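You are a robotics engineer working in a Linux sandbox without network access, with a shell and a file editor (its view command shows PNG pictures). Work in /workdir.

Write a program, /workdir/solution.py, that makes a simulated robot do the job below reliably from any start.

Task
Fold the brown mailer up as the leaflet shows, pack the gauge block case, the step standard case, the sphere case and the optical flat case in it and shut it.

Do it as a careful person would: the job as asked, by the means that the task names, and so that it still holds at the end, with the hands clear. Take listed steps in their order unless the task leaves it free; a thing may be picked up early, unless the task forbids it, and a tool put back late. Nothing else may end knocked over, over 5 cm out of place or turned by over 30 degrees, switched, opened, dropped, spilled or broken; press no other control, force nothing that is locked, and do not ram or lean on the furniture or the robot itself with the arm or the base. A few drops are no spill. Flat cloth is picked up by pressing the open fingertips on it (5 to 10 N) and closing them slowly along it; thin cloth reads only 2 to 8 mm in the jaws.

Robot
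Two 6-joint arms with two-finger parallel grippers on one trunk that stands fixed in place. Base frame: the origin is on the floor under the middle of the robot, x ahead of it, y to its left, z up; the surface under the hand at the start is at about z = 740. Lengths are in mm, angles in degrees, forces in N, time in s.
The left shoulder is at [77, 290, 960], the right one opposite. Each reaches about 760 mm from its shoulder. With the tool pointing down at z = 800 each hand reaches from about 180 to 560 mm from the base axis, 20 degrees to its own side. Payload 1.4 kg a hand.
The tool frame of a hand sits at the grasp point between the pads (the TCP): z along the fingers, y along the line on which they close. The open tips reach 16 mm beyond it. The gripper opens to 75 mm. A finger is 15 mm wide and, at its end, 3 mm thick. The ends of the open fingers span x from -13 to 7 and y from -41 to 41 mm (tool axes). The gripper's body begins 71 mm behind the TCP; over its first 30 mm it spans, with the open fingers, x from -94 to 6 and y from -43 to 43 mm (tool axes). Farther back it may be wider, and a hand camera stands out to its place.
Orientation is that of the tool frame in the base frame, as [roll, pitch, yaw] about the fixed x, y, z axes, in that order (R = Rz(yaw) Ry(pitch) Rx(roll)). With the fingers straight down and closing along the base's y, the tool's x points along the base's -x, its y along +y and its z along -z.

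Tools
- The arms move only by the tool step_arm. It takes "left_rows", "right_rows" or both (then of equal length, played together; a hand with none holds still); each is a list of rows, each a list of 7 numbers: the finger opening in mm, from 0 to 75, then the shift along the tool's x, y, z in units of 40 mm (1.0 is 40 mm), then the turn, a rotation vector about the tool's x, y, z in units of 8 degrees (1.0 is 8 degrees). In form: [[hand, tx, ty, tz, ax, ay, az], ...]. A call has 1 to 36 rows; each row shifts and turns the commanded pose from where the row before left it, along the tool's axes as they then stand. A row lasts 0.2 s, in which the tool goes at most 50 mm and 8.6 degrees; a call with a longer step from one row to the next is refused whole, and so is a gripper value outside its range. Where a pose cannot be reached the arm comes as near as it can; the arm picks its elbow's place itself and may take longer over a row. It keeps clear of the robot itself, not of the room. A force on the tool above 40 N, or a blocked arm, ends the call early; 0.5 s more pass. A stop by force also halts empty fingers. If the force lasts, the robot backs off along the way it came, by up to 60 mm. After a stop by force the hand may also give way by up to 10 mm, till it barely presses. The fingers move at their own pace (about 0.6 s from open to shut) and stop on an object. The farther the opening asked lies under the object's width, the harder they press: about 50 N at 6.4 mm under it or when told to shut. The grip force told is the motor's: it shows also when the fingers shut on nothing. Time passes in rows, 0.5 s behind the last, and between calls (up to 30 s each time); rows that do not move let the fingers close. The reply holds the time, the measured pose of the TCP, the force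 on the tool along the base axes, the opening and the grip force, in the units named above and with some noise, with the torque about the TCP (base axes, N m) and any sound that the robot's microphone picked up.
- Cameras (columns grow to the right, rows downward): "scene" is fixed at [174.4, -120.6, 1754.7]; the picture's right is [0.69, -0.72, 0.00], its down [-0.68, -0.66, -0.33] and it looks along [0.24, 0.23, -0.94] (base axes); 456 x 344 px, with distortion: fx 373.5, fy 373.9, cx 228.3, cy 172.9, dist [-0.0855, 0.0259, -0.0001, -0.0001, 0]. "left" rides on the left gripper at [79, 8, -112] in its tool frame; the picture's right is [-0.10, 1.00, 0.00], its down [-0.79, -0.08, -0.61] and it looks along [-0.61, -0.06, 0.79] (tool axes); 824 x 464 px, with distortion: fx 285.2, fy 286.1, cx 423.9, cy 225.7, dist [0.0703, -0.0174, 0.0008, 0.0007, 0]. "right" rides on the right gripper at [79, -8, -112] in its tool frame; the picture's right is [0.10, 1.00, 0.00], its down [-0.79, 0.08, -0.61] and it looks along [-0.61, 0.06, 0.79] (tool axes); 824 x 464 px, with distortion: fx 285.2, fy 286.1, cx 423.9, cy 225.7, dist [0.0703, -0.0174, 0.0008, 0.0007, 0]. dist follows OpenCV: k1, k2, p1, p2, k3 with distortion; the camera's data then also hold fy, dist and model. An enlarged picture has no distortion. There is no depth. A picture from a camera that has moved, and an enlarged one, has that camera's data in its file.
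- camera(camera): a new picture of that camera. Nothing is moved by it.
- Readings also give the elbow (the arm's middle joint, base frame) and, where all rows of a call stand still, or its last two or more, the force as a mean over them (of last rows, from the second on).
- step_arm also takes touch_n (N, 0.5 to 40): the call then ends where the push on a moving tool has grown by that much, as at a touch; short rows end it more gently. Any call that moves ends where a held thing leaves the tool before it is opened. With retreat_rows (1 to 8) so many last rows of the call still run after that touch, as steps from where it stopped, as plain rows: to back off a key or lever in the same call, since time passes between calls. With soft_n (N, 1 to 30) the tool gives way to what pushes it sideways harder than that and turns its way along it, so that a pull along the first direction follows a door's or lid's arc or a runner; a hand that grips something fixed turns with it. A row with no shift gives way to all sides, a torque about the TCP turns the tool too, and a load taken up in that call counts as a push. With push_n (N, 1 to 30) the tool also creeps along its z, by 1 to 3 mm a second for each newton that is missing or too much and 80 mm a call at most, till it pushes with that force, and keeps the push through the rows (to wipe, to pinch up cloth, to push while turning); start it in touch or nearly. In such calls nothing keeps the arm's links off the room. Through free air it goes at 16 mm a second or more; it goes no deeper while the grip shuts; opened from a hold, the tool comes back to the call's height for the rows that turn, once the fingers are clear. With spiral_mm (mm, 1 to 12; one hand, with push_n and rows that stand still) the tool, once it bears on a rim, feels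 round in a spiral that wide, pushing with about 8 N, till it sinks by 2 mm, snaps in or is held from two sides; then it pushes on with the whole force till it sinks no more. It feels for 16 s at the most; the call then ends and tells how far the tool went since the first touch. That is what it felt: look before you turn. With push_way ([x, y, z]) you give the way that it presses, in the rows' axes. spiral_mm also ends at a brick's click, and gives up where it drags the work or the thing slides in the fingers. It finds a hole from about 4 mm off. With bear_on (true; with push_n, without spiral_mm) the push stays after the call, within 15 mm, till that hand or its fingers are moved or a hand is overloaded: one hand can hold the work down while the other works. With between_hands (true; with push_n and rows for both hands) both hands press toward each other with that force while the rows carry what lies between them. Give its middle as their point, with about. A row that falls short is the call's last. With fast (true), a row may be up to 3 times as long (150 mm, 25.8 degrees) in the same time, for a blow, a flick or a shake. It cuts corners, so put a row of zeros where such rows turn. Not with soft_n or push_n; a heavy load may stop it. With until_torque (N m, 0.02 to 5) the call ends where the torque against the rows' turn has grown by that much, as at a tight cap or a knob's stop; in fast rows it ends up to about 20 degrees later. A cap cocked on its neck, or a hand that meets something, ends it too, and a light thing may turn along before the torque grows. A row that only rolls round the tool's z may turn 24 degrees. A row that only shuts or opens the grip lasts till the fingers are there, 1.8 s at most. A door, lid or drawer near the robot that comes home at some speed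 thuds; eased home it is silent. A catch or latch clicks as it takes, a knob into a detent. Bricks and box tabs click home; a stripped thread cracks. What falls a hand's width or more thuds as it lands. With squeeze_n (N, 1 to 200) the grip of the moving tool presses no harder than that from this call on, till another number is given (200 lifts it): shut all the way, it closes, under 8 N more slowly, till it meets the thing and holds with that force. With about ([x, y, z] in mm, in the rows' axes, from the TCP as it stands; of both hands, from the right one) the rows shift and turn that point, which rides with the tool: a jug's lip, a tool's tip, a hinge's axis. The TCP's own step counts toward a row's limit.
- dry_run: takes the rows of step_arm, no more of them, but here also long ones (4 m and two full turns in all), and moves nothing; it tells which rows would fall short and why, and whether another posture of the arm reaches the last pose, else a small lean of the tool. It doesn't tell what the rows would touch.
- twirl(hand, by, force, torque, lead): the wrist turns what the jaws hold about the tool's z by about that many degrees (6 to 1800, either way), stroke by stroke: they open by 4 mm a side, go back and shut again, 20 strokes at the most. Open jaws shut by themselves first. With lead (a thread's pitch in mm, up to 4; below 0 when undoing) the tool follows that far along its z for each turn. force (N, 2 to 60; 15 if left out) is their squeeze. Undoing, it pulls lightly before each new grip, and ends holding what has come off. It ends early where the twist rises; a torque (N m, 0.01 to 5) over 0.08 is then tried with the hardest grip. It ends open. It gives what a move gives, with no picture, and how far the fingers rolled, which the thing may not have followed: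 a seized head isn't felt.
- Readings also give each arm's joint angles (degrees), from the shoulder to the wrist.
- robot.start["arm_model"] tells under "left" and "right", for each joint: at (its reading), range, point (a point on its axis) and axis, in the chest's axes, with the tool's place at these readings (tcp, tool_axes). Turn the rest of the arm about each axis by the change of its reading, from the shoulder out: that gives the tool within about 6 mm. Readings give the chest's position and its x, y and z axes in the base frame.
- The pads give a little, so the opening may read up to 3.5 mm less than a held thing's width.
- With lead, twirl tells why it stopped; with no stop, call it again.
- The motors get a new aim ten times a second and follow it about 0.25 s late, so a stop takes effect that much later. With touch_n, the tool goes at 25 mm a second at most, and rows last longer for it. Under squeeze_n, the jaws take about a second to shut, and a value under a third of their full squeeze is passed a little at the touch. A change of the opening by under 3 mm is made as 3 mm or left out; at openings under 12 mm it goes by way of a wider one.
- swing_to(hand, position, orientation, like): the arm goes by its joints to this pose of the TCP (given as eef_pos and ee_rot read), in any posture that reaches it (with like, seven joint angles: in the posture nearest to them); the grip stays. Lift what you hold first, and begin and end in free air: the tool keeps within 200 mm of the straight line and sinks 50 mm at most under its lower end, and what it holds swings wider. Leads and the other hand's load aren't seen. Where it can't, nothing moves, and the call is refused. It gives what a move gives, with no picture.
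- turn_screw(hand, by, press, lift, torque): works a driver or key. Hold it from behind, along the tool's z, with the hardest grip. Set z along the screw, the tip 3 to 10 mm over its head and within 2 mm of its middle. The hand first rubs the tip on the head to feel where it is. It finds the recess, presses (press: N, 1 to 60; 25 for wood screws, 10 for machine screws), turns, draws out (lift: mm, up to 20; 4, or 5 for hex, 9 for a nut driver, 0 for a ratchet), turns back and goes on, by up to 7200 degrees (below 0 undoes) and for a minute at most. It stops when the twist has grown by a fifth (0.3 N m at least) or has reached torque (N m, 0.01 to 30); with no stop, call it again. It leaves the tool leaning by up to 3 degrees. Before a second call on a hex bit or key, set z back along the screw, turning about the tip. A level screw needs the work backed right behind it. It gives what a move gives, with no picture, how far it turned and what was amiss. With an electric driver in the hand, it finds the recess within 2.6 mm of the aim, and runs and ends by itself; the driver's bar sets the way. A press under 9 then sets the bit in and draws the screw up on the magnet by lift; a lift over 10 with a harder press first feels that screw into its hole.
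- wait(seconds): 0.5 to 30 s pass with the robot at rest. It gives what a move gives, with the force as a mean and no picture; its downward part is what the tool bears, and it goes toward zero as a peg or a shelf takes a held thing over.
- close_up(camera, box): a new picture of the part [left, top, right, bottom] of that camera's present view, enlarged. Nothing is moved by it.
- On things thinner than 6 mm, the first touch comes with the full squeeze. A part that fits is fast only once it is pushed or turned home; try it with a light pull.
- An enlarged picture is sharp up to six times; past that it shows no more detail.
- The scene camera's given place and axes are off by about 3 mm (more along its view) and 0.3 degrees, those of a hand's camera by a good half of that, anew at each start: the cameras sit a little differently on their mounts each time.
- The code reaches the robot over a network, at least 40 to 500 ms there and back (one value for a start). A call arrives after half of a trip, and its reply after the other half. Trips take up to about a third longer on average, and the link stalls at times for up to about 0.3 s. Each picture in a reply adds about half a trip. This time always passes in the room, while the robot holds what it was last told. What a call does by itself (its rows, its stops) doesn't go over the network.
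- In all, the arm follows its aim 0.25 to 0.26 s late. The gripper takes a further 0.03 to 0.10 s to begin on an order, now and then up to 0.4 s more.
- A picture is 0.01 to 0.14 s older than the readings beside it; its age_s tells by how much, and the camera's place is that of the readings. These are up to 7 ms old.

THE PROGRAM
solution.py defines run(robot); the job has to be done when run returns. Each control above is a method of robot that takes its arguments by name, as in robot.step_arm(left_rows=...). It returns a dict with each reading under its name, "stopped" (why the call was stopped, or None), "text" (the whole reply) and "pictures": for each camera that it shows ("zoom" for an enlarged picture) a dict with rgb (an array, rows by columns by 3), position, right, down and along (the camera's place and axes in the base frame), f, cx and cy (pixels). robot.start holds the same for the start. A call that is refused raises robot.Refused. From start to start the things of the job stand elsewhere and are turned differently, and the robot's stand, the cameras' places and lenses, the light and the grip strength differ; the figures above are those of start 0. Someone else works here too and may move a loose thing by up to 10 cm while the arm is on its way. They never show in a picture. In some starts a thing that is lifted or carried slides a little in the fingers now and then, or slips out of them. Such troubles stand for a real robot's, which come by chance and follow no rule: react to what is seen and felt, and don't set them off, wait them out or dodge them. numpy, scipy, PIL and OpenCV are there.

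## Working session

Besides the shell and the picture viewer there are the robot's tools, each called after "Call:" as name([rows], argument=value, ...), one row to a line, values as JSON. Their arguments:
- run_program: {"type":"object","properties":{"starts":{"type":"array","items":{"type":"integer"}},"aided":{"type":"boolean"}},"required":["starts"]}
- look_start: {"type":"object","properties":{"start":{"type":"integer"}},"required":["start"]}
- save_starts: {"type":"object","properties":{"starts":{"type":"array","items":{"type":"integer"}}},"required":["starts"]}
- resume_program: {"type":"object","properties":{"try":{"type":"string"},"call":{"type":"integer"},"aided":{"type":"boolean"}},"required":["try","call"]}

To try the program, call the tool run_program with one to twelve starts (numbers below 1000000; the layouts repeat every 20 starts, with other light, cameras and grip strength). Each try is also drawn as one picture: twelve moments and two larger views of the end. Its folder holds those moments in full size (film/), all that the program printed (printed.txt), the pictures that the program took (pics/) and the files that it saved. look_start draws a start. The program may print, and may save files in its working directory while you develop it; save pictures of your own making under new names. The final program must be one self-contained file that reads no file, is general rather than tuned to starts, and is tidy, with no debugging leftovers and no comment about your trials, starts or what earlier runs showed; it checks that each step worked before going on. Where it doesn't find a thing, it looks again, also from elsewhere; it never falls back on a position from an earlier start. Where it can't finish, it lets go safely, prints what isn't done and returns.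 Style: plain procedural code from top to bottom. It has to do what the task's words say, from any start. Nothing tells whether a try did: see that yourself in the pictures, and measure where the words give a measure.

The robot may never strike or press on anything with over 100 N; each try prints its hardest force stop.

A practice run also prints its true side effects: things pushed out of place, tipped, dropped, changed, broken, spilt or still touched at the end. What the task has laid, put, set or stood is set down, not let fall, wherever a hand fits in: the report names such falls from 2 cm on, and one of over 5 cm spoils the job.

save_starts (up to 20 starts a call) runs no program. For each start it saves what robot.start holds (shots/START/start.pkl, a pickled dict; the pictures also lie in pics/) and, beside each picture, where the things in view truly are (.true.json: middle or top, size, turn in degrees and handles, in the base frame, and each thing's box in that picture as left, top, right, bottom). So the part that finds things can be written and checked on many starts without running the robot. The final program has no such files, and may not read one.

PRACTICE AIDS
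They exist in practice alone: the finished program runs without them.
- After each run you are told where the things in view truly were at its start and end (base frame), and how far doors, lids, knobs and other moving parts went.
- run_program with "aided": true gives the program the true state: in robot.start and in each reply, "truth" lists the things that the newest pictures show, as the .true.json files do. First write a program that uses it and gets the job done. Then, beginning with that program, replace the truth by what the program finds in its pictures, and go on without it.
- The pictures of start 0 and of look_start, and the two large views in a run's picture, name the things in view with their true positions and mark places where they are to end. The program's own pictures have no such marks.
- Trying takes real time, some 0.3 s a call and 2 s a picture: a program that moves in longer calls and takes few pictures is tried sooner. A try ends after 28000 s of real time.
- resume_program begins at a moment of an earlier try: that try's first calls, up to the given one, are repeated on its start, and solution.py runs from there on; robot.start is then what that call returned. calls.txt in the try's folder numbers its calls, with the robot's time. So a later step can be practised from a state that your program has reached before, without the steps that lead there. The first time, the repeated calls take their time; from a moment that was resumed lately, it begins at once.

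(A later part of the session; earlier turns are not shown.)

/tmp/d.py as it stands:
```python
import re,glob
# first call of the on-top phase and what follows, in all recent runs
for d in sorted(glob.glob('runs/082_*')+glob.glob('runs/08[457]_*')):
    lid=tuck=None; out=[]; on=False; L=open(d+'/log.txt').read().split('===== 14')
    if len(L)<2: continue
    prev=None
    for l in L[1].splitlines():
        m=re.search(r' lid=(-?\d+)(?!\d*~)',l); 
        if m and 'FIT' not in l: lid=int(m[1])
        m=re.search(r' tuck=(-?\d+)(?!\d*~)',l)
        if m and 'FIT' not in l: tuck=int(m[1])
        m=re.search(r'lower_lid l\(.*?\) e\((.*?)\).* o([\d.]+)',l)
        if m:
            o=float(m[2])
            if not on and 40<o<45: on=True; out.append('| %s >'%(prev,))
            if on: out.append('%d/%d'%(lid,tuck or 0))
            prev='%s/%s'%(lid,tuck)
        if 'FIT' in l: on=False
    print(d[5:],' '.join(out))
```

```bash
cd /workdir && cat dev/p5.py; cat dev/p7.py; cat dev/dbg.py; cat dev/all.py
```

```text
# ---------------------------------------------------------------- the map of the table

def cells_within(points):
    mask = np.zeros(MAP_X.shape, np.uint8)
    fill_hull(mask, (np.asarray(points)[:, 1::-1] - (MAP_Y[0, 0], MAP_X[0, 0])) / CELL)
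    return mask


def grown(mask, by):
    return cv2.dilate(mask, cv2.getStructuringElement(cv2.MORPH_ELLIPSE, (2 * int(by / CELL) + 1,) * 2))


def case_cells(name):
    return cells_within(carry(job.cases[name], case_corners(name)))


def mailer_cells(M):
    points = placed(frames_of(M, job.angles), OUTLINE, OUTLINE_OWNER)
    return np.max([cells_within(points[OUTLINE_OWNER == k]) for k in range(len(NAMES))], 0)


def turned_like(name, T, other):
    """Of the poses that look like T, the one that is turned most like the other."""
    return min((T @ turn_about_up(yaw) for yaw in like_turns(name)), key=lambda like: apart(like, other)[1])


def best_spot(views, name):
    """The pose of a case that the views bear out best, or None."""
    found = [(T, fit) for view in views for T, fit in spot_case(view, name)
             if fit > 0.6 and all(apart(T, wrong)[0] > 20 for wrong in job.mistaken.get(name, []))]
    support = [sum(fit - 0.55 for other, fit in found if apart(other, T)[0] < 15) + own / 2 for T, own in found]
    if not found or max(support) <= 0.48:
        return None
    near = [(T, fit) for T, fit in found if apart(T, found[np.argmax(support)][0])[0] < 15]
    return max(near, key=lambda spot: spot[1] - 0.02 * np.mean([apart(turned_like(name, T, spot[0]), spot[0])[1] for T, _ in near]))[0]


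def view_table():
    """Looks the table over from both sides: finds the cases, and maps where it is bare and where other things stand."""
    views = []
    for hand in HANDS:
        job.arms[hand].grip = 0
    for x, y, pitch in ((290, 240, -3), (400, 350, 10), (470, 190, 15)):
        travel({hand: [pose([x, SIGN[hand] * y, 985], attitude(0, pitch))] * 2 for hand in HANDS})
        views += [look(hand) for hand in HANDS]
    job.cases = {name: T for name in CASES if name not in job.packed and (T := best_spot(views, name)) is not None}
    bare = np.any([bare_table(view) for view in views], 0).astype(np.uint8)
    bare = cv2.morphologyEx(bare, cv2.MORPH_OPEN, np.ones((3, 3)))
    top = cells_within(np.c_[MAP_X[bare > 0], MAP_Y[bare > 0]])
    job.free = top & (bare | grown(np.max([mailer_cells(job.M), *map(case_cells, job.cases)], 0), 20))
    things = cv2.morphologyEx(top & ~job.free & 1, cv2.MORPH_OPEN, np.ones((5, 5)))
    job.edge = np.median([MAP_Y[row, top[row] > 0].max() for row in range(len(top)) if top[row].any()])
    job.clearance = cv2.distanceTransform(1 - things, cv2.DIST_L2, 5) * CELL


def find_case(name):
    """Looks for a case all over the table, if need be from other places."""
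    view_table()
    for x, y, yaw in ((330, 330, -40), (460, 220, 0), (330, 120, 30), (260, 290, -90)):
        for hand in HANDS:
            if name not in job.cases:
                travel({hand: [pose([x, SIGN[hand] * y, 990], attitude(SIGN[hand] * yaw, 10))] * 2})
                T = best_spot([look(hand)], name)
                travel({hand: parked(hand)})
                if T is not None:
                    job.cases[name] = T
    if name not in job.cases:
        if not job.mistaken.pop(name, None):
            raise Unfinished(f'the {name} was not found')
        find_case(name)


# ---------------------------------------------------------------- handling the cases

HAND_RIM = np.array([(x, s * y, z) for s in (1, 0, -1) for x, y, z in
                     ((0, 42, 16), (-50, 50, -35), (-94, 54, -62), (-44, 54, -62), (6, 54, -62), (50, 12, -118), (98, 22, -105))])


def grip_on_case(yaw, pitch):
    """The tool's pose in a case's frame. The flattest grip is for a far case, and takes it by its near end."""
    return turn_about_up(yaw) @ tool_at((2 - pitch / 5 - 9 * (pitch > 42), 0, 6), attitude(0, pitch), HEEL)


def width_across(name, yaw):
    return CASE_WIDTH if yaw % 180 else CASES[name].length


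def finger_room(name, T, yaw):
    """How far the open fingertips stay from the other cases."""
    spread = min(width_across(name, yaw) + 18, 75) / 2 + 4
    tips = carry(T @ turn_about_up(yaw), [(x, y, 0) for x in (-20, 0, 15) for y in (-spread, spread)])
    gaps = [np.linalg.norm(np.maximum(np.abs(carry(invert(place), tips)[:, :2]) - case_corners(other)[-1, :2], 0), axis=1).min()
            for other, place in job.cases.items() if other != name]
    return min(gaps, default=100)


def hand_room(T):
    """How far a hand stays from the other things on the table, from the standing parts of the mailer and from the room's
    wall behind the table's left edge."""
    points = carry(T, HAND_RIM)
    cells = (points[points[:, 2] < TABLE + 110, 1::-1] - (MAP_Y[0, 0], MAP_X[0, 0])) / CELL
    card = placed(frames_of(job.M, job.angles), OUTLINE, OUTLINE_OWNER)
    gaps = np.linalg.norm(card[card[:, 2] > TABLE + 20, None, :2] - points[:, :2], axis=2)
    to_wall = job.edge + 25 - max(points[:, 1].max(), carry(T, (-44, 0, -165))[1] + 70)
    return min(sample(job.clearance, cells[None]).min(), gaps.min(initial=100), to_wall + 2 * min(to_wall - 5, 0))


def strain(name, place, hand, yaw, pitch):
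    """How badly a grip suits a case at a place: zero where the arm reaches it easily and the hand is clear of all."""
    T = place @ grip_on_case(yaw, pitch)
    reach = min(ease(hand, T), ease(hand, shifted(T, 100 * UP)))
    return (max(18 - reach, 0) + max(-3 * reach, 0) + 3 * max(6 - finger_room(name, place, yaw), 0)
            + max(25 - hand_room(T), 0) + 100 * any(np.less(apart(T, barred), (30, 20)).all() for barred in job.barred))


def grasp_case(name, hand, T, width):
    """Lowers the fingers round a case, to the tool pose T, and shuts them. Tells whether they hold it."""
    job.arms[hand].grip = opening = min(width + 18, 75)
    move({hand: [shifted(T, height * UP) for height in (45, 25)]})
    settle(hand)
    move({hand: [T, T]}, step=6)
    settle(hand, within=2)
    if apart(where(hand), T)[0] > 12:
        job.barred = [*job.barred[-2:], T]
    else:
        set_grip(hand, 0, squeeze_n=35)
        if width - 5 < job.reply[hand + '_opening'] < width + 3:
            return True
        set_grip(hand, opening, squeeze_n=200)
    del job.cases[name]
    return False


def pick_case(name, hand, yaw, pitch):
    """Takes a case after a last look at it. Gives the tool's pose in the case's frame, or None if it has to be tried anew."""
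    grip, start = grip_on_case(yaw, pitch), job.cases.pop(name)
    job.arms[hand].grip, high = 75, shifted(start @ grip, 170 * UP)
    travel({hand: [high, *[shifted(start @ grip, 90 * UP)] * 2]})
    T, fit = fit_case(look(hand), name, lambda x: moved(start, x), [(0, 0, turned) for turned in (0, 25, -25, 90)], (4, 4, 8))
    if fit > 0.6:
        job.cases[name] = T = turned_like(name, T, start)
        if np.less(apart(T, start), (25, 40)).all() and grasp_case(name, hand, T @ grip, width_across(name, yaw)):
            return invert(T) @ where(hand)
    else:
        job.mistaken[name] = [*job.mistaken.get(name, [])[-1:], start]
    travel({hand: high})
    return None


def holds_case(hand):
    return job.reply[hand + '_opening'] > CASE_WIDTH - 6


def carry_case(hand, stops):
    """Takes the case in a hand through the stops. Tells whether it stayed in the fingers."""
    for stop in stops:
        if not move({hand: stop}, step=20) and holds_case(hand):
            move({hand: stop}, step=20)
        if not holds_case(hand):
            set_grip(hand, 75, squeeze_n=200)
            lift(hand, by=max(0, TABLE + 170 - job.arms[hand].aim[2, 3]))
            return False
    return True


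def put_case(name, hand, grip, goal, height):
    """Carries a case at a height to the goal and sets it down. Tells whether it got there in the fingers."""
    there, width = goal @ grip, job.reply[hand + '_opening']
    if not carry_case(hand, [[shifted(there, height * UP)] * 2]):
        return False
    view, now = look(hand), where(hand)
    T, fit = fit_case(view, name, lambda x: nudge(now, np.array([x[0], 0, x[1], 0, 0, 0])) @ invert(grip), [(0, 0)], (3, 3))
    if fit > 0.5 or fit > 0.3 and apart(T, now @ invert(grip))[0] < 10:
        there = goal @ invert(T) @ now
    move({hand: shifted(there, min(height, 70) * UP)})
    settle(hand)
    move({hand: shifted(there, 10 * UP)}, step=10)
    settle(hand, within=1.5)
    move({hand: [there, (there, -3 * UP, TIP), (there, -3 * UP, TIP)]}, step=4)
    seated = holds_case(hand) and apart(where(hand), there)[0] < 14
    move({hand: (there, -1.5 * UP, TIP)})
    set_grip(hand, min(width + 8, 75), squeeze_n=200)
    move({hand: shifted(there, 40 * UP)}, step=10)
    move({hand: shifted(there, 110 * UP)})
    job.cases[name] = goal
    return seated


# ---------------------------------------------------------------- making room

def sliding_area():
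    """The cells that the mailer and the hand on it pass over on the way to the first work place."""
    return grown(np.max([mailer_cells(blend(job.M, WALL_PLACES['back'][0], s)) for s in np.linspace(0, 1.1, 8)], 0), 20)


def folding_area():
    """The cells that the mailer covers while it is folded, and those that the hands come low over."""
    parts = [cells_within(carry(BOX_PLACE, [(u, v, 0) for u in us for v in (-half, half)]))
             for us, half in (((-220, 105), 350), ((-220, 400), 180))]
    return np.max([*parts, *[grown(mailer_cells(place), 20) for place in WALL_PLACES['front']]], 0)


def packing_grips(name):
    return [(CASES[name].hand, yaw, CASES[name].pitch) for yaw in like_turns(name)]


def free_places(name, area):
    """The places outside the area that have room for a case and the fingers, the handiest first."""
    case, free = CASES[name], job.free.copy()
    for other in job.cases:
        if other != name:
            free &= 1 - grown(case_cells(other), 5)
    size = np.array([CASE_WIDTH, case.length]) / 2
    fits = [cv2.erode(mask, np.ones(2 * np.ceil((size + margin) / CELL).astype(int) + 1, np.uint8), borderValue=0)
            for mask, margin in ((free, (5, 15)), (1 - area, (0, 0)))]
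    places = np.c_[MAP_X[fits[0] & fits[1] > 0], MAP_Y[fits[0] & fits[1] > 0]]
    handy, picked = np.array([530, SIGN[case.hand] * 200]), []
    for place in places[np.argsort(np.linalg.norm((places - handy) * (1.5, 1), axis=1))]:
        if len(picked) < 25 and all(np.abs(place - other).max() > 12 for other in picked):
            picked.append(place)
    return [on_table(*place, 0) for place in picked]


def plan_move(name, area):
    """How to move a case out of an area: the strain, the grip and the goal. At the goal it can be taken for packing."""
    grips = [(hand, yaw, pitch) for hand in HANDS for yaw in (0, 90, 180, 270) for pitch in (-12, 0, 12, 25, 38, 45)
             if SIGN[hand] * job.cases[name][1, 3] > -80]
    picks = sorted((strain(name, job.cases[name], *grip) + 2 * bool(grip[1] % 180) + {-12: 3, 45: 15}.get(grip[2], 0), grip)
                   for grip in grips)[:6]
    best = (np.inf, None, None)
    for rank, goal in enumerate(free_places(name, area)):
        cost = rank / 5 + strain(name, goal, *packing_grips(name)[0])
        for effort, (hand, yaw, pitch) in picks:
            for turned in {-yaw, -yaw + 90, -yaw - 90} if yaw % 180 else {-yaw}:
                if cost + effort < best[0] and turned % 360 in like_turns(name):
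                    place = goal @ turn_about_up(turned)
                    total = cost + effort + strain(name, place, hand, yaw, pitch)
                    if total < best[0]:
                        best = (total, (hand, yaw, pitch), place)
    return best


def move_case(name, areas):
    """Takes a case out of the first of the areas, or where that is too hard, out of the next."""
    for _ in range(7):
        if name not in job.cases:
            find_case(name)
        plans = [plan_move(name, area) for area in areas]
        _, (effort, grip, goal) = min(enumerate(plans), key=lambda plan: plan[1][0] + 12 * plan[0])
        if effort > 95:
            raise Unfinished(f'there is no room for the {name} to wait')
        hand, held = grip[0], pick_case(name, *grip)
        if held is not None:
            if carry_case(hand, [shifted(job.arms[hand].aim, 36 * UP)]) and put_case(name, hand, held, goal, 36):
                return
            del job.cases[name]
    raise Unfinished(f'the {name} could not be moved aside')


def lies_in(name, area):
    if name not in job.cases:
        find_case(name)
    return (case_cells(name) & area).any()


def clear_the_way():
    """Moves the cases that lie where the mailer has to slide."""
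    view_table()
    area = sliding_area()
    for name in CASES:
        if lies_in(name, area):
            move_case(name, [area | folding_area(), area])
    survey()


def make_room():
    """Moves the cases out of the way of the folding, to where they can be taken for packing."""
    view_table()
    area = folding_area() | grown(mailer_cells(job.M), 10)
    for name in CASES:
        if lies_in(name, area) or min(strain(name, job.cases[name], *grip) for grip in packing_grips(name)) > 5:
            move_case(name, [area])
    survey()


# ---------------------------------------------------------------- packing

def seat_of(name):
    return job.M @ pose((CASES[name].u, CASES[name].v, THICK))


def in_box(T):
    u, v, _ = carry(invert(job.M), T[:3, 3])
    return abs(u) < 45 and abs(v) < 70


def put_in_box(name, hand, yaw, held):
    """Carries a case round the lid's wing and over the side wall, and sets it down in its seat."""
    def over(u, v, w):
        return job.M @ pose((u, v, w)) @ turn_about_up(-yaw) @ held

    case, side = CASES[name], SIGN[hand] * 215
    u, v, _ = carry(invert(job.M), job.cases[name][:3, 3])
    if not carry_case(hand, [[shifted(job.arms[hand].aim, 36 * UP), over(u, max(v, side, key=abs), 36), over(case.u - 15, side, 36)]]):
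        return False
    if not glance(OTHER[hand]):
        survey(hands=(OTHER[hand],))
    return (carry_case(hand, [[over(case.u - 15, side, 60), over(case.u - 15, side * 0.75, 80), over(case.u - 15, case.v, 80)]])
            and put_case(name, hand, held, seat_of(name) @ turn_about_up(-yaw), 77))


def pack_case(name):
    for _ in range(9):
        bring_to(BOX_PLACE, 12)
        if name not in job.cases:
            find_case(name)
        if in_box(job.cases[name]):
            job.packed[name] = invert(job.M) @ job.cases.pop(name)
            return
        effort, (hand, yaw, pitch) = min((strain(name, job.cases[name], *grip), grip) for grip in packing_grips(name))
        if effort > 15:
            move_case(name, [grown(mailer_cells(job.M), 90)])
        else:
            held = pick_case(name, hand, yaw, pitch)
            if held is not None and not put_in_box(name, hand, yaw, held):
                del job.cases[name]
        survey()
    raise Unfinished(f'the {name} could not be packed')


# ---------------------------------------------------------------- the job

def fetch_blank():
    clear_the_way()
    bring_to(WALL_PLACES['back'][0])
    find_blank(known=True)


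STEPS = [
    ('finding the mailer', find_blank),
    ('bringing the mailer into reach', fetch_blank),
    ('making room', make_room),
    ('the back wall', raise_wall, 'back'),
    ('the front wall', raise_wall, 'front'),
    ('the ears', fold_ears),
    ('the right side wall', fold_side, 'right'),
    ('the left side wall', fold_side, 'left'),
    *[('packing the ' + name, pack_case, name) for name in CASES],
    ('the wings', fold_wings),
    ('the tuck flap', fold_tuck),
    ('shutting the lid', shut_lid)]


def begin(robot):
    job.robot, job.reply = robot, robot.start
    job.arms = {hand: make_arm(robot.start, hand) for hand in HANDS}
    job.angles, job.tints, job.cases, job.packed, job.mistaken, job.locked = {}, {}, {}, {}, {}, {}
    job.barred, job.heard = [], ''


def let_go():
    """Sets down what a hand still holds, opens both hands and raises them."""
    for hand, arm in job.arms.items():
        arm.load, arm.q, arm.aim = np.zeros(6), joints_now(hand), where(hand)
        if arm.grip == 0 and holds_case(hand):
            move({hand: shifted(arm.aim, (TABLE + 8 - carry(arm.aim, TIP)[2]) * UP)}, step=8, touch_n=8)
        set_grip(hand, 75, squeeze_n=200)
        lift(hand, by=max(0, TABLE + 200 - arm.aim[2, 3]))


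def run(robot):
    begin(robot)
    for number, (_, step, *arguments) in enumerate(STEPS):
        try:
            step(*arguments)
        except Exception as trouble:
            print(f'Stopped: {trouble}. Not done:', ', '.join(name for name, *_ in STEPS[number:]))
            let_go()
            return
    print('The mailer is folded, packed and shut.')


# ================= development helpers
import pickle, base64, time, zlib, sys, traceback
np.set_printoptions(precision=1, suppress=True, linewidth=200)
SHORT={'front wall':'front','back wall':'back','outer wall':'outer','inner wall':'inner','wall top':'top','lid wing':'wing','tuck flap':'tuck','lid flap':'tuck'}
RAW=[]; CMDS=[]; LOGF=[]; LOG=[]; AIMS=[]
def log(*a):
    if not LOGF: LOGF.append(open('log.txt','w'))
    print(*a,file=LOGF[0]); LOGF[0].flush()
def truth():
    out={}
    for t in job.reply.get('truth',[]):
        n=t['name'].replace('brown mailer ','')
        for a,b in SHORT.items(): n=n.replace(a,b)
        out[n]=t
    return out
def abbr(k): return k if ' ' not in k else k[0].upper()+''.join(w[:2] if i<len(k.split())-2 else w[:3] for i,w in enumerate(k.split()[1:]))
SEEN={}
def changes():
    out=[]
    for k,v in sorted(truth().items()):
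        if 'now' in v: val=np.array([v['now']]); txt='%s=%.0f'%(abbr(k),v['now'])
        elif 'centre' in v and (k=='brown mailer' or k.endswith('case')):
            val=np.r_[v['centre'],v['yaw'],v.get('tilt',0)]; txt='%s(%d,%d,%d,%d%s)'%('M' if k[0]=='b' else k[:2],*v['centre'][:2],v['centre'][2]-740,(v['yaw']+270)%360-180,' t%d'%v['tilt'] if v.get('tilt') else '')
        else: continue
        if np.abs(val-SEEN.get(k,0*val)).max()>1.4: SEEN[k]=val; out.append(txt)
    return ' '.join(out)
def save():
    pickle.dump((job.robot.count,{k:v for k,v in vars(job).items() if k not in ('robot','reply')}),open('ck_%d.pkl'%job.robot.count,'wb'))
def caller():
    f=sys._getframe(2)
    while f.f_code.co_name in ('go','swing','pinch','<lambda>','work','split','steer','bear','travel'): f=f.f_back
    return f.f_code.co_name
def fmt(v): return '('+','.join('%.0f'%x for x in v)+')'
def status(hand):
    arm=job.arms[hand]; pt=arm.load[3:] if arm.load[3:].any() else TIP; M=getattr(job,'M',np.eye(4))
    T=invert(M)@where(hand); A=invert(M)@arm.aim
    return '%s%s e%s F%s o%.1f g%.0f'%(hand[0],fmt(carry(T,pt)),fmt(carry(T,pt)-carry(A,pt)),fmt(-M[:3,:3].T@job.reply[hand+'_force']),job.reply[hand+'_opening'],job.reply[hand+'_gripper_force'])
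_move=move
def move(ways,*a,**k):
    r=_move(ways,*a,**k); c=caller()
    if c not in ('settle','calibrate'): log('#%d'%job.robot.count,c,*[status(h) for h in ways],changes())
    return r
_play=play
def play(commands,**k):
    r=_play(commands,**k); CMDS.append((job.robot.count,{h:(a.command,a.adrift) for h,a in job.arms.items()})); return r
_set_grip=set_grip
def set_grip(hand,*a,**k):
    r=_set_grip(hand,*a,**k); log('#%d'%job.robot.count,caller(),'grip',hand[0],job.reply[hand+'_opening'],changes()); return r
_command_for=command_for
def command_for(arm,T,load):
    AIMS.append((job.robot.count,getattr(job,'tag',''),arm is job.arms['left'],T,arm.grip)); return _command_for(arm,T,load)
_look=look
def look(camera):
    v=_look(camera)
    LOG.append(dict(count=job.robot.count,camera=camera,position=list(v.picture['position']),C=v.C,truth=truth(),tag=caller(),M=getattr(job,'M',None),angles=dict(job.angles),opening=job.reply.get(camera+'_opening'),tints=dict(job.tints),cases=dict(job.cases)))
    return v
def xyz(M): return '(%.1f,%.1f,%.1f)'%(M[0,3],M[1,3],vector_of(M[:3,:3])[2])
_fit_mailer=fit_mailer
def fit_mailer(views,loose):
    t0=time.time(); _fit_mailer(views,loose); t=truth(); m=t.get('brown mailer')
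    log('#%d'%job.robot.count,'FIT',xyz(job.M),'true'+fmt((*m['centre'][:2],m['yaw']+90)) if m else '','dis %.3f'%disagreement(views),
        *['%s=%.0f~%.0f%s'%(abbr(k),a,job.doubt[k],'[%.0f]'%t[k]['now'] if k in t else '') for k,a in job.angles.items() if k in job.doubt],'%.1fs'%(time.time()-t0))
_survey=survey
def survey(*a,**k):
    r=_survey(*a,**k); save(); return r
_label_height=label_height
def label_height(views):
    r=_label_height(views); log('LABEL %.1f'%r); return r
_glance=glance
def glance(hand):
    M=job.M; r=_glance(hand); log('#%d'%job.robot.count,'GLANCE',xyz(invert(M)@job.M),r); return r
_fit_errors=fit_errors
def fit_errors(arm):
    r=_fit_errors(arm)
    if len(r)>1: log('CALIB',r,'e',arm.errors[:18],'seat',arm.seat[:2,3])
    return r
_fit_case=fit_case
def fit_case(view,name,*a):
    T,q=_fit_case(view,name,*a); t=truth().get(name)
    if caller()!='spot_case': log('#%d'%job.robot.count,'CASE',name[:6],caller(),T[:3,3],'%.0f tilt %.0f q %.2f'%(vector_of(T[:3,:3])[2],np.degrees(np.arccos(min(1,T[2,2]))),q),t and (t['centre'],t['yaw']+90,t['tilt']))
    return T,q
class Counting:
    def __init__(s,robot,count=0): s.robot=robot; s.start=robot.start; s.Refused=robot.Refused; s.count=count
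    def __getattr__(s,name):
        f=getattr(s.robot,name)
        def g(**k):
            s.count+=1; r=f(**k)
            if name=='step_arm': RAW.append((s.count,{k:v for k,v in r.items() if k.startswith(('left_','right_'))},r.get('stopped')))
            if r.get('heard'): log('HEARD',s.count,r['heard'])
            if 'truth' in r and hasattr(job,'reply'): job.reply['truth']=r['truth']
            if r.get('stopped') and 'as was asked' not in r['stopped']: print(' STOPPED',s.count,r['stopped'][:110]); log('STOPPED',s.count,r['stopped'][:200])
            for key in r if not r.get('stopped') else ():
                if not ('joints allow' in key or 'times; it has' in key or 'mean force' in key or key in ('taken','stops so far','heard','t','stopped','text','pictures','truth','chest position','chest axes') or key.split('_')[-1] in ('pos','rot','force','torque','opening','joint angles','elbow')): log('NOTE',s.count,key,':',str(r[key])[:200])
            return r
        return g
def restore(robot):
    count,state=pickle.loads(zlib.decompress(base64.b64decode(min(globals()['STATES'].items(),key=lambda kv:abs(kv[0]-robot.start['t']))[1])))
    job.barred=[]; vars(job).update(state)
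    if not isinstance(state.get('locked'),dict): job.locked={h+' '+n:a for h in HANDS for n,a in LOCKED_SIDE.items() if job.angles.get(h+' outer',0)>80}; job.angles.update(job.locked)
    if 'edge' not in state and 'free' in state: job.edge=MAP_Y[70][job.free[70]>0].max()
    job.robot=Counting(robot,count); job.reply=robot.start
def steps(first=0,last=99):
    done=[]
    try:
        for k,(name,step,*args) in list(enumerate(STEPS))[first:last+1]:
            job.tag=name; log('=====',k,name,'call',job.robot.count); done.append('%d@%d'%(k,job.robot.count)); step(*args); save()
        print('DONE',*done)
    except Unfinished as e: print('FAILED',job.robot.count,e,*done)
    except Exception: print('CRASH',job.robot.count,traceback.format_exc()[-700:],*done)
    pickle.dump(LOG,open('views.pkl','wb')); pickle.dump(AIMS,open('aims.pkl','wb')); pickle.dump((RAW,CMDS),open('raw.pkl','wb'))
def run(robot):
    begin(Counting(robot)); steps()
```

```bash
cd /workdir && cat dev/p6.py; sed -n 1,30p dev/fuzz.py
```

```text
# ---------------------------------------------------------------- shutting

def steer(hand, stops, extra, within=3.5):
    """Takes a fingertip through stops against springy card. What their forces lack is learnt on the way and kept in
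    extra. Tells whether the tip came near each stop; it ends at the first that it misses."""
    for T, force, point in stops:
        for _ in range(3):
            work(hand, [(T, force + extra, point)] * 2, 12)
            miss = miss_of(hand, (T, force, point))
            extra += miss / 8
            extra *= 4 / max(4, np.linalg.norm(extra))
            if np.linalg.norm(miss) < within:
                break
        if np.linalg.norm(miss) > 13:
            return False
    return True


def behind_wing(hand, wing, push=True):
    """The stop at which the fingertips bear on the outer face of a wing of the lid."""
    frame = panel_frames({'back': 89, 'lid': 10 * cs(wing)[0] * push, 'left wing': wing})['left wing']
    yaw = np.interp(wing, (0, 45, 90, 155), (-100, -85, -65, -35))
    return at(hand, carry(frame, (158, 114, -3)), yaw, 57, 0, TIP, frame[:3, 2] * (2.6 + wing / 200) if push else None)


def fold_wing(hand, most):
    arm, side = job.arms[hand], job.M[:3, 1] * SIGN[hand]
    arm.grip, first = 0, behind_wing(hand, -25, False)
    move({hand: [ready(hand), shifted(first, 60 * side + 30 * UP), first]})
    move({hand: [behind_wing(hand, wing) for wing in (0, 22)]}, step=15)
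    with suppress(Upset):
        if steer(hand, [behind_wing(hand, wing) for wing in (40, 58, 76, 94, 112, 128, most - 8, most)], np.zeros(3)):
            job.robot.wait(seconds=10)
            job.angles[hand + ' wing'] = 0.58 * most + 3
            work(hand, [behind_wing(hand, wing, wing > 120) for wing in (130, 110, 90)], 20)
    move({hand: behind_wing(hand, 60, False)}, step=20)
    move({hand: shifted(arm.aim, 50 * side + 40 * UP)})


def fold_wings():
    for hand in HANDS:
        for most in (148, 152, 156, None):
            if angle_of(hand + ' wing') > 73:
                break
            if most is None:
                raise Unfinished(f'the {hand} wing does not stay folded')
            bring_to(BOX_PLACE, 6)
            grip_wall(OTHER[hand])
            fold_wing(hand, most)
            let_go_wall(OTHER[hand])
            survey(hand + ' wing', 'lid')


def lid_angle():
    """How far the lid has come down, told as for an upright back wall."""
    return angle_of('lid') + angle_of('back') - 89


def on_lid(hand, lid, tuck, panel, place, roll, finger, force=None, pitch=45):
    """The stop at which a fingertip is at a place of the lid or the tuck flap: the back finger (1) or the front one (-1)."""
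    frame = panel_frames({'back': 89, 'lid': lid, 'tuck': tuck})[panel]
    return at(hand, carry(frame, place), -90, pitch, roll, (5, finger * job.arms[hand].grip / 2, 16), force)


def tuck_force(lid, tuck, place, moments):
    """The force at a place of the tuck flap that puts these moments on the lid's crease and on its own."""
    frames = panel_frames({'back': 89, 'lid': lid, 'tuck': tuck})
    levers = [carry(frames['tuck'], place) - carry(frames[name], (*PANELS[name][1], THICK / 2)) for name in ('lid', 'tuck')]
    back, up = np.linalg.solve([(-w, u) for u, _, w in levers], moments)
    return np.array([back, 0, up])


def hold_rim(hand):
    """Holds the box down by the top of a side wall, clear of the lid. The hand finds this narrow seat by its own camera."""
    def spot(w, force=None):
        return at(hand, (-20, 84, w), 0, 25, -32, HEEL, force)

    job.arms[hand].grip, surveyed = 0, job.M
    move({hand: [spot(130), spot(80), spot(72), spot(72)]})
    seen = glance(hand)
    above, stops, job.M = spot(68), [spot(61.5, (0, 0, -f)) for f in (0, 2, 5, 14)], surveyed
    if not seen:
        raise Upset
    move({hand: above})
    settle(hand)
    move({hand: stops[:2]}, step=3)
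    if not all(bear(hand, stop) for stop in stops[2:]):
        raise Upset


def crease_tuck(hand):
    """Pinches the tuck flap and folds it forward. Then the upper finger alone presses it on, well past square."""
    arm, rest, extra = job.arms[hand], angle_of('tuck'), np.zeros(3)

    def pinched(lid, tuck, along=248):
        return on_lid(hand, lid, tuck, 'tuck', (along, 0, 1.5), lid + tuck, 0)

    def pressed(tuck, roll, moment):
        place = (248, 0, 1.5 * (arm.grip == 0))
        return on_lid(hand, -6, tuck, 'tuck', place, roll, 1, tuck_force(-6, tuck, place, (-moment / 5, moment)))

    arm.grip = 50
    travel({hand: ready(hand)})
    move({hand: [pinched(lid_angle(), rest, along) for along in (300, 248)]})
    set_grip(hand, 0, squeeze_n=200)
    if not pinches(hand):
        return
    work(hand, [*[pinched(-tuck / 14, tuck) for tuck in (20, 40, 60, 75) if tuck > rest], pressed(85, 79, 140)], 12)
    job.angles['tuck'] = 60
    for tuck, roll, arm.grip in ((94, 76, 13), (104, 73, 20), (112, 71, 24), (118, 70, 28)):
        if not steer(hand, [pressed(tuck, roll, 150)], extra):
            return
    job.robot.wait(seconds=10)
    work(hand, [pressed(100, 68, 80), pressed(78, 64, 20)], 12)


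def fold_tuck():
    for _ in range(4):
        if angle_of('tuck') > 58:
            return
        bring_to(BOX_PLACE, 6)
        with suppress(Upset):
            hold_rim('left')
            crease_tuck('right')
        withdraw('right', 40, 60)
        lift('left')
        survey('lid', 'tuck')
    if angle_of('tuck') < 50:
        raise Unfinished('the tuck flap does not stay folded')


def squeeze_corner(hand):
    """Creases the tuck flap of a lid that hangs low: the front finger takes the flap's edge and closes toward the lid."""
    arm, lid, rest = job.arms[hand], min(lid_angle(), 52), angle_of('tuck')

    def hooked(tuck, gap=0):
        c, s = cs(204 - lid - tuck)
        return on_lid(hand, lid, tuck, 'tuck', (268 + 10 * c + gap * s, -20, 10 * s - gap * c), 24, -1, pitch=30)

    arm.grip = 75
    first = hooked(rest, 7)
    move({hand: [ready(hand), beside(first, 100 * SIGN[hand], 70), shifted(first, 60 * UP)]})
    move({hand: [first, first]}, step=12)
    for tuck, arm.grip in ((95, 70), (115, 58), (135, 45), (155, 30)):
        work(hand, [hooked(tuck)] * 2)
    job.robot.wait(seconds=10)
    job.angles['tuck'] = 90
    for tuck, arm.grip in ((130, 50), (105, 66), (85, 75)):
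        work(hand, hooked(tuck, 5))


def lower_lid(hand):
    """Straddles the corner of the lid and the tuck flap, so that the back finger swings the lid down while the front one
    holds the flap bent till its end is behind the front wall. Then the other hand makes way for the wing, and the back
    finger presses the lid home."""
    arm, extra, lid_rest, tuck_rest = job.arms[hand], np.zeros(3), max(0, lid_angle()), angle_of('tuck')

    def astride(lid, tuck):
        moments = 150 * np.clip(((lid - lid_rest) / 18, (tuck - tuck_rest + 14) / (140 - tuck_rest)), (-0.5, 0), 1)
        place, roll = (249, -20, 0), max(lid - 30, np.interp(tuck, (45, 100), (5, -14)))
        return on_lid(hand, lid, tuck, 'tuck', place, roll, -1, tuck_force(lid, tuck, place, moments))

    def on_top(lid, roll, force, more=0):
        return on_lid(hand, lid, 0, 'lid', (185, -20, 0), roll, 1, more - force * UP)

    arm.grip, low = 52, min(lid_rest, 52)
    first = astride(lid_rest, tuck_rest - 25)[0]
    move({hand: [ready(hand), beside(first, 130 * SIGN[hand], 25), shifted(first, 25 * UP), first]})
    bent = steer(hand, [astride(lid_rest, tuck_rest), astride(low, max(88, tuck_rest + 8)), astride(low + 1, 99)], extra)
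    arm.grip = 36
    if bent and steer(hand, [astride(low + 3, 103), astride(low + 9, 110),
                             *[astride(lid, 114) for lid in (20, 33, 46, 58, 68) if lid > low + 9]], extra):
        withdraw(OTHER[hand], 0, 50)
        job.hold, arm.grip = None, 42
        work(hand, [on_top(73, 26, 2.5, np.minimum(extra, 0) * (0.7, 0, 1))] * 2, 12)
        for lid, roll, force, arm.grip in ((81, 8, 4, 60), (88, 0, 5, 64), (90, 0, 9, 64)):
            work(hand, [on_top(lid, roll, force)] * 2, 12)
        job.robot.wait(seconds=10)
        job.angles.update(lid=90, tuck=88)
        work(hand, [on_top(90, 0, 0), on_top(80, 0, 0)])


def press_lid(hand):
    """Presses home a lid whose tuck flap is already behind the front wall."""
    def spot(w, force=None):
        return at(hand, (-30, 0, w), -60, 20, 0, HEEL, force)

    job.arms[hand].grip = 0
    move({hand: [spot(150), spot(100)]})
    move({hand: [spot(58, (0, 0, -f)) for f in (2, 12)]}, step=6)
    job.robot.wait(seconds=10)
    job.angles.update(lid=90, tuck=88)
    lift(hand)


def label_height(views):
    """How far the label lies above its place on a shut lid, by its shift between the left and the right view."""
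    top, sights = np.stack(np.meshgrid(np.arange(-46, 47), np.arange(-72, 73), 57.5), -1)[:, :, 0], []
    for view in views:
        white = sample(view.bare.astype(np.float32), to_pixels(view.picture, carry(invert(view.C) @ job.M, top)))
        if white.mean() < 0.3:
            return np.inf
        _, v, w = carry(invert(job.M), view.C[:3, 3])
        sights.append((np.average(top[..., 1], weights=white), v / (w - 57.5)))
    across, slant = np.subtract(*sights)
    return -across / slant


def shut_lid():
    for _ in range(7):
        if lid_angle() > 68:
            press_lid('left')
        else:
            if lid_angle() < 10:
                fold_tuck()
                bring_to(BOX_PLACE, 14)
            with suppress(Upset):
                hold_rim('right')
                (squeeze_corner if lid_angle() > 28 and angle_of('tuck') < 86 else lower_lid)('left')
            withdraw('left', 75, 70)
            lift(*HANDS, by=40)
        views = survey('lid', 'tuck')
        if lid_angle() > 86 and label_height(views) < 2.2:
            return
    raise Unfinished('the lid is not shut')
# fuzz.py seed0 n : runs every step against a kinematic stand-in with random troubles; reports Python errors and refusals
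import sys, pickle, traceback, random, glob, time, re
import numpy as np
src=''.join(open('/workdir/dev/p%d.py'%i).read() for i in range(1,8))
open('/tmp/fz_src.py','w').write(src)
G={}; exec(compile(src,'/tmp/fz_src.py','exec'),G); job=G['job']; globals().update({k:v for k,v in G.items() if not k.startswith('__')})
START=pickle.load(open('/workdir/shots/0/start.pkl','rb'))
class Refused(Exception): pass
class Robot:
    Refused=Refused
    def __init__(s,p): s.start=START; s.T={h:read_pose(START,h) for h in HANDS}; s.g={h:75 for h in HANDS}; s.p=p; s.n=0
    def reply(s,stopped=None):
        s.n+=1
        if s.n>900: raise TimeoutError
        r={'stopped':stopped}
        for h in HANDS:
            a=job.arms[h]; T=chain(a,a.q+a.flex)[0] if not stopped else s.T[h]
            r[h+'_eef_pos']=T[:3,3]+(np.random.randn(3)*12 if random.random()<s.p else 0); r[h+'_ee_rot']=Rotation.from_matrix(T[:3,:3]).as_euler('xyz',degrees=True)
            r[h+'_joint angles']=list(np.insert(job.arms[h].q,2,0)); f=sys._getframe(); names=[]
            while f: names.append(f.f_code.co_name); f=f.f_back
            good=8.5 if 'lock_side' in names else s.width if {'pick_case','carry_case','put_case'}&set(names) else 2.5
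            r[h+'_opening']=s.g[h] or (good if random.random()>s.p else random.choice([0,2.5,8,36])); r[h+'_gripper_force']=random.choice([12,12,40])
            if 'lock_side' in names and random.random()<0.1: r['heard']='click, click'
        return r
    width=36
    def step_arm(s,left_rows=None,right_rows=None,**o):
        rows={h:r for h,r in (('left',left_rows),('right',right_rows)) if r is not None}
        if len({len(r) for r in rows.values()})!=1: raise Refused('lengths')
        for h,R in rows.items():
            if not 1<=len(R)<=36: raise Refused('count %d'%len(R))
```

```bash
cd /workdir && (timeout 150 python3 dev/fuzz.py 1 60 "[6,7,14]" 2>&1 | tail -8) & cd /workdir && (timeout 150 python3 dev/fuzz.py 2 60 "[8,9,14]" 2>&1 | tail -8); wait
```

```text
tries 13
tries 3
```

Call:
run_program(starts=[3,34,44,38,39,40,41,42,45,46,47,51], aided=true)

```text
start 3: the program ran to its end; ended at 1354 s after 767 calls; force stops 0; side effects: none; picture: runs/088_start3/film.png
truly, at the start (base frame, mm): brown mailer middle [445.0, 115.0, 741.0], turned -96.0 degrees; gauge block case middle [659.0, 395.0, 750.0], turned -16.0 degrees; brown mailer inside top [449.0, 115.0, 743.0], turned -96.0 degrees; step standard case middle [413.0, 425.0, 749.0], turned -99.0 degrees; sphere case middle [526.0, -109.0, 752.0], turned -178.0 degrees; optical flat case middle [415.0, -254.0, 749.0], turned -116.0 degrees; brown mailer right front ear middle [353.0, 16.0, 741.0], turned to -0.0 degrees (shut 90.0, open 0.0); brown mailer left front ear middle [376.0, 232.0, 741.0], turned to -0.0 degrees (shut 90.0, open 0.0); brown mailer right inner wall middle [426.0, -66.0, 741.0], turned to 0.0 degrees (shut 90.0, open 0.0); brown mailer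 right wall top middle [429.0, -34.0, 741.0], turned to 0.0 degrees (shut 90.0, open 0.0); brown mailer right outer wall middle [433.0, -2.0, 741.0], turned to -0.0 degrees (shut 90.0, open 0.0); brown mailer front wall middle [363.0, 124.0, 741.0], turned to 0.0 degrees (shut 90.0, open 0.0); brown mailer left outer wall middle [458.0, 232.0, 741.0], turned to -0.0 degrees (shut 90.0, open 0.0); brown mailer left wall top middle [461.0, 264.0, 741.0], turned to 0.0 degrees (shut 90.0, open 0.0); brown mailer left inner wall middle [465.0, 296.0, 741.0], turned to 0.0 degrees (shut 90.0, open 0.0); brown mailer right back ear middle [515.0, -2.0, 741.0], turned to 0.0 degrees (shut 90.0, open 0.0)
truly, at the end (base frame, mm): brown mailer left wall top middle [405.0, 84.0, 800.0], turned to 81.3 degrees (shut 90.0, open 0.0); brown mailer right wall top middle [400.0, -86.0, 800.0], turned to 81.7 degrees (shut 90.0, open 0.0); brown mailer left outer wall middle [405.0, 87.0, 771.0], turned to 89.6 degrees (shut 90.0, open 0.0); brown mailer right outer wall middle [400.0, -90.0, 771.0], turned to 89.6 degrees (shut 90.0, open 0.0); brown mailer left lid wing middle [405.0, 76.0, 776.0], turned to 90.1 degrees (shut 90.0, open 0.0); brown mailer right lid wing middle [401.0, -79.0, 776.0], turned to 89.0 degrees (shut 90.0, open 0.0); brown mailer left inner wall middle [405.0, 80.0, 772.0], turned to 97.9 degrees (shut 90.0, open 0.0); brown mailer right inner wall middle [400.0, -83.0, 772.0], turned to 97.6 degrees (shut 90.0, open 0.0); blue lens middle [415.0, -370.0, 750.0], turned -90.0 degrees; brown mailer lid middle [403.0, -1.0, 797.0], turned to 91.4 degrees (shut 90.0, open 0.0); red stop ring middle [495.0, -370.0, 750.0], turned -90.0 degrees; brown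 mailer front wall middle [348.0, 0.0, 770.0], turned to 89.3 degrees (shut 90.0, open 0.0); brown mailer tuck flap middle [351.0, 0.0, 769.0], turned to 88.2 degrees (shut 90.0, open 0.0); brown mailer back wall middle [456.0, -3.0, 771.0], turned to 91.2 degrees (shut 90.0, open 0.0); scratched gold lens middle [395.0, -450.0, 750.0], turned -90.0 degrees; probe hood middle [585.0, -370.0, 772.0], turned -90.0 degrees
truly, parts that move: brown mailer right front ear turns from 90 (shut) to 0 (open) degrees: -0 at the start, -7.3 to 149.2 on the way, 89.5 at the end; brown mailer left front ear turns from 90 (shut) to 0 (open) degrees: -0 at the start, -9.8 to 149 on the way, 89.5 at the end; brown mailer right inner wall turns from 90 (shut) to 0 (open) degrees: 0 at the start, -7.4 to 111 on the way, 97.6 at the end; brown mailer right wall top turns from 90 (shut) to 0 (open) degrees: 0 at the start, -0.1 to 106.8 on the way, 81.7 at the end; brown mailer right outer wall turns from 90 (shut) to 0 (open) degrees: -0 at the start, -0.1 to 91.2 on the way, 89.6 at the end; brown mailer front wall turns from 90 (shut) to 0 (open) degrees: 0 at the start, 0 to 138.4 on the way, 89.3 at the end; brown mailer left outer wall turns from 90 (shut) to 0 (open) degrees: -0 at the start, -0 to 90.4 on the way, 89.6 at the end; brown mailer left wall top turns from 90 (shut) to 0 (open) degrees: 0 at the start, -0.3 to 107 on the way, 81.3 at the end
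 STOPPED 194 stopped in row 13 (left hand): the held thing left the tool; the commanded pose is now the measured one
 STOPPED 457 stopped in row 6 (right hand): the held thing left the tool; the commanded pose is now the measured one
 STOPPED 558 stopped in row 5 (right hand): the held thing left the tool; the commanded pose is now the measured one
DONE 0@0 1@50 2@174 3@236 4@278 5@342 6@403 7@474 8@527 9@551 10@601 11@625 12@650 13@702 14@729

start 34: the program ran to its end; ended at 749 s after 429 calls; force stops 0; side effects: none; picture: runs/088_start34/film.png
truly, at the start (base frame, mm): brown mailer middle [460.0, 93.0, 741.0], turned -114.0 degrees; gauge block case middle [487.0, 339.0, 750.0], turned -145.0 degrees; brown mailer inside top [464.0, 91.0, 743.0], turned -114.0 degrees; step standard case middle [396.0, 322.0, 749.0], turned 56.0 degrees; sphere case middle [484.0, -133.0, 752.0], turned -13.0 degrees; optical flat case middle [408.0, -203.0, 749.0], turned -7.0 degrees; brown mailer front wall middle [385.0, 127.0, 741.0], turned to 0.0 degrees (shut 90.0, open 0.0); brown mailer left front ear middle [430.0, 225.0, 741.0], turned to -0.0 degrees (shut 90.0, open 0.0); brown mailer right inner wall middle [385.0, -73.0, 741.0], turned to 0.0 degrees (shut 90.0, open 0.0); brown mailer right wall top middle [398.0, -44.0, 741.0], turned to 0.0 degrees (shut 90.0, open 0.0); brown mailer right outer wall middle [412.0, -14.0, 741.0], turned to -0.0 degrees (shut 90.0, open 0.0); brown mailer right front ear middle [341.0, 27.0, 741.0], turned to -0.0 degrees (shut 90.0, open 0.0); brown mailer left outer wall middle [508.0, 200.0, 741.0], turned to -0.0 degrees (shut 90.0, open 0.0); brown mailer left wall top middle [522.0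, 229.0, 741.0], turned to 0.0 degrees (shut 90.0, open 0.0); brown mailer left inner wall middle [535.0, 258.0, 741.0], turned to 0.0 degrees (shut 90.0, open 0.0); brown mailer right back ear middle [490.0, -40.0, 741.0], turned to 0.0 degrees (shut 90.0, open 0.0)
truly, at the end (base frame, mm): brown mailer middle [331.0, -30.0, 741.0], turned -87.0 degrees; gauge block case middle [547.0, 345.0, 750.0], turned -90.0 degrees; brown mailer inside top [335.0, -30.0, 743.0], turned -87.0 degrees; step standard case middle [523.0, 201.0, 749.0], turned 90.0 degrees; sphere case middle [538.0, -227.0, 752.0], turned 0.0 degrees; optical flat case middle [532.0, -296.0, 749.0], turned -89.0 degrees; brown mailer left lid wing middle [398.0, 72.0, 851.0], turned to 0.2 degrees (shut 90.0, open 0.0); brown mailer right lid wing middle [407.0, -125.0, 851.0], turned to 0.2 degrees (shut 90.0, open 0.0); brown mailer left inner wall middle [322.0, 152.0, 743.0], turned to 0.0 degrees (shut 90.0, open 0.0); brown mailer right inner wall middle [340.0, -211.0, 742.0], turned to 0.1 degrees (shut 90.0, open 0.0); brown mailer left wall top middle [324.0, 120.0, 742.0], turned to -0.1 degrees (shut 90.0, open 0.0); brown mailer right wall top middle [338.0, -180.0, 742.0], turned to -0.0 degrees (shut 90.0, open 0.0); brown mailer left back ear middle [384.0, 81.0, 769.0], turned to 1.0 degrees (shut 90.0, open 0.0); brown mailer right back ear middle [395.0, -136.0, 769.0], turned to -1.1 degrees (shut 90.0, open 0.0); brown mailer tuck flap middle [415.0, -26.0, 927.0], turned to -0.0 degrees (shut 90.0, open 0.0); brown mailer left outer wall middle [325.0, 87.0, 742.0], turned to 0.7 degrees (shut 90.0, open 0.0)
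truly, parts that move: brown mailer front wall turns from 90 (shut) to 0 (open) degrees: 0 at the start, 0 to 0.1 on the way, 0.1 at the end; brown mailer left front ear turns from 90 (shut) to 0 (open) degrees: -0 at the start, -2.7 to -0 on the way, -1.1 at the end; brown mailer right inner wall turns from 90 (shut) to 0 (open) degrees: 0 at the start, -0.5 to 0.2 on the way, 0.1 at the end; brown mailer right wall top turns from 90 (shut) to 0 (open) degrees: 0 at the start, -0.4 to 0 on the way, -0 at the end; brown mailer right outer wall turns from 90 (shut) to 0 (open) degrees: -0 at the start, -0 to 0.8 on the way, 0.1 at the end; brown mailer right front ear turns from 90 (shut) to 0 (open) degrees: -0 at the start, -0 to 0.1 on the way, 0 at the end; brown mailer left outer wall turns from 90 (shut) to 0 (open) degrees: -0 at the start, -0 to 0.7 on the way, 0.7 at the end; brown mailer left wall top turns from 90 (shut) to 0 (open) degrees: 0 at the start, -0.2 to 0 on the way, -0.1 at the end
FAILED 429 the back wall does not stand 0@0 1@44 2@191 3@265

start 44: the program ran to its end; ended at 1545 s after 849 calls; force stops 0; side effects: none; picture: runs/088_start44/film.png
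truly, at the start (base frame, mm): brown mailer middle [409.0, 10.0, 741.0], turned -88.0 degrees; gauge block case middle [371.0, 354.0, 750.0], turned 110.0 degrees; brown mailer inside top [413.0, 10.0, 743.0], turned -88.0 degrees; step standard case middle [445.0, 391.0, 749.0], turned 45.0 degrees; sphere case middle [321.0, -342.0, 752.0], turned 1.0 degrees; optical flat case middle [535.0, -208.0, 749.0], turned -69.0 degrees; brown mailer left inner wall middle [401.0, 191.0, 741.0], turned to 0.0 degrees (shut 90.0, open 0.0); brown mailer left wall top middle [403.0, 160.0, 741.0], turned to 0.0 degrees (shut 90.0, open 0.0); brown mailer left front ear middle [323.0, 115.0, 741.0], turned to -0.0 degrees (shut 90.0, open 0.0); brown mailer left outer wall middle [404.0, 127.0, 741.0], turned to -0.0 degrees (shut 90.0, open 0.0); brown mailer right front ear middle [332.0, -102.0, 741.0], turned to -0.0 degrees (shut 90.0, open 0.0); brown mailer right outer wall middle [414.0, -108.0, 741.0], turned to -0.0 degrees (shut 90.0, open 0.0); brown mailer right wall top middle [415.0, -140.0, 741.0], turned to 0.0 degrees (shut 90.0, open 0.0); brown mailer right inner wall middle [417.0, -172.0, 741.0], turned to 0.0 degrees (shut 90.0, open 0.0); brown mailer front wall middle [326.0, 6.0, 741.0], turned to 0.0 degrees (shut 90.0, open 0.0); brown mailer left back ear middle [486.0, 122.0, 741.0], turned to 0.0 degrees (shut 90.0, open 0.0)
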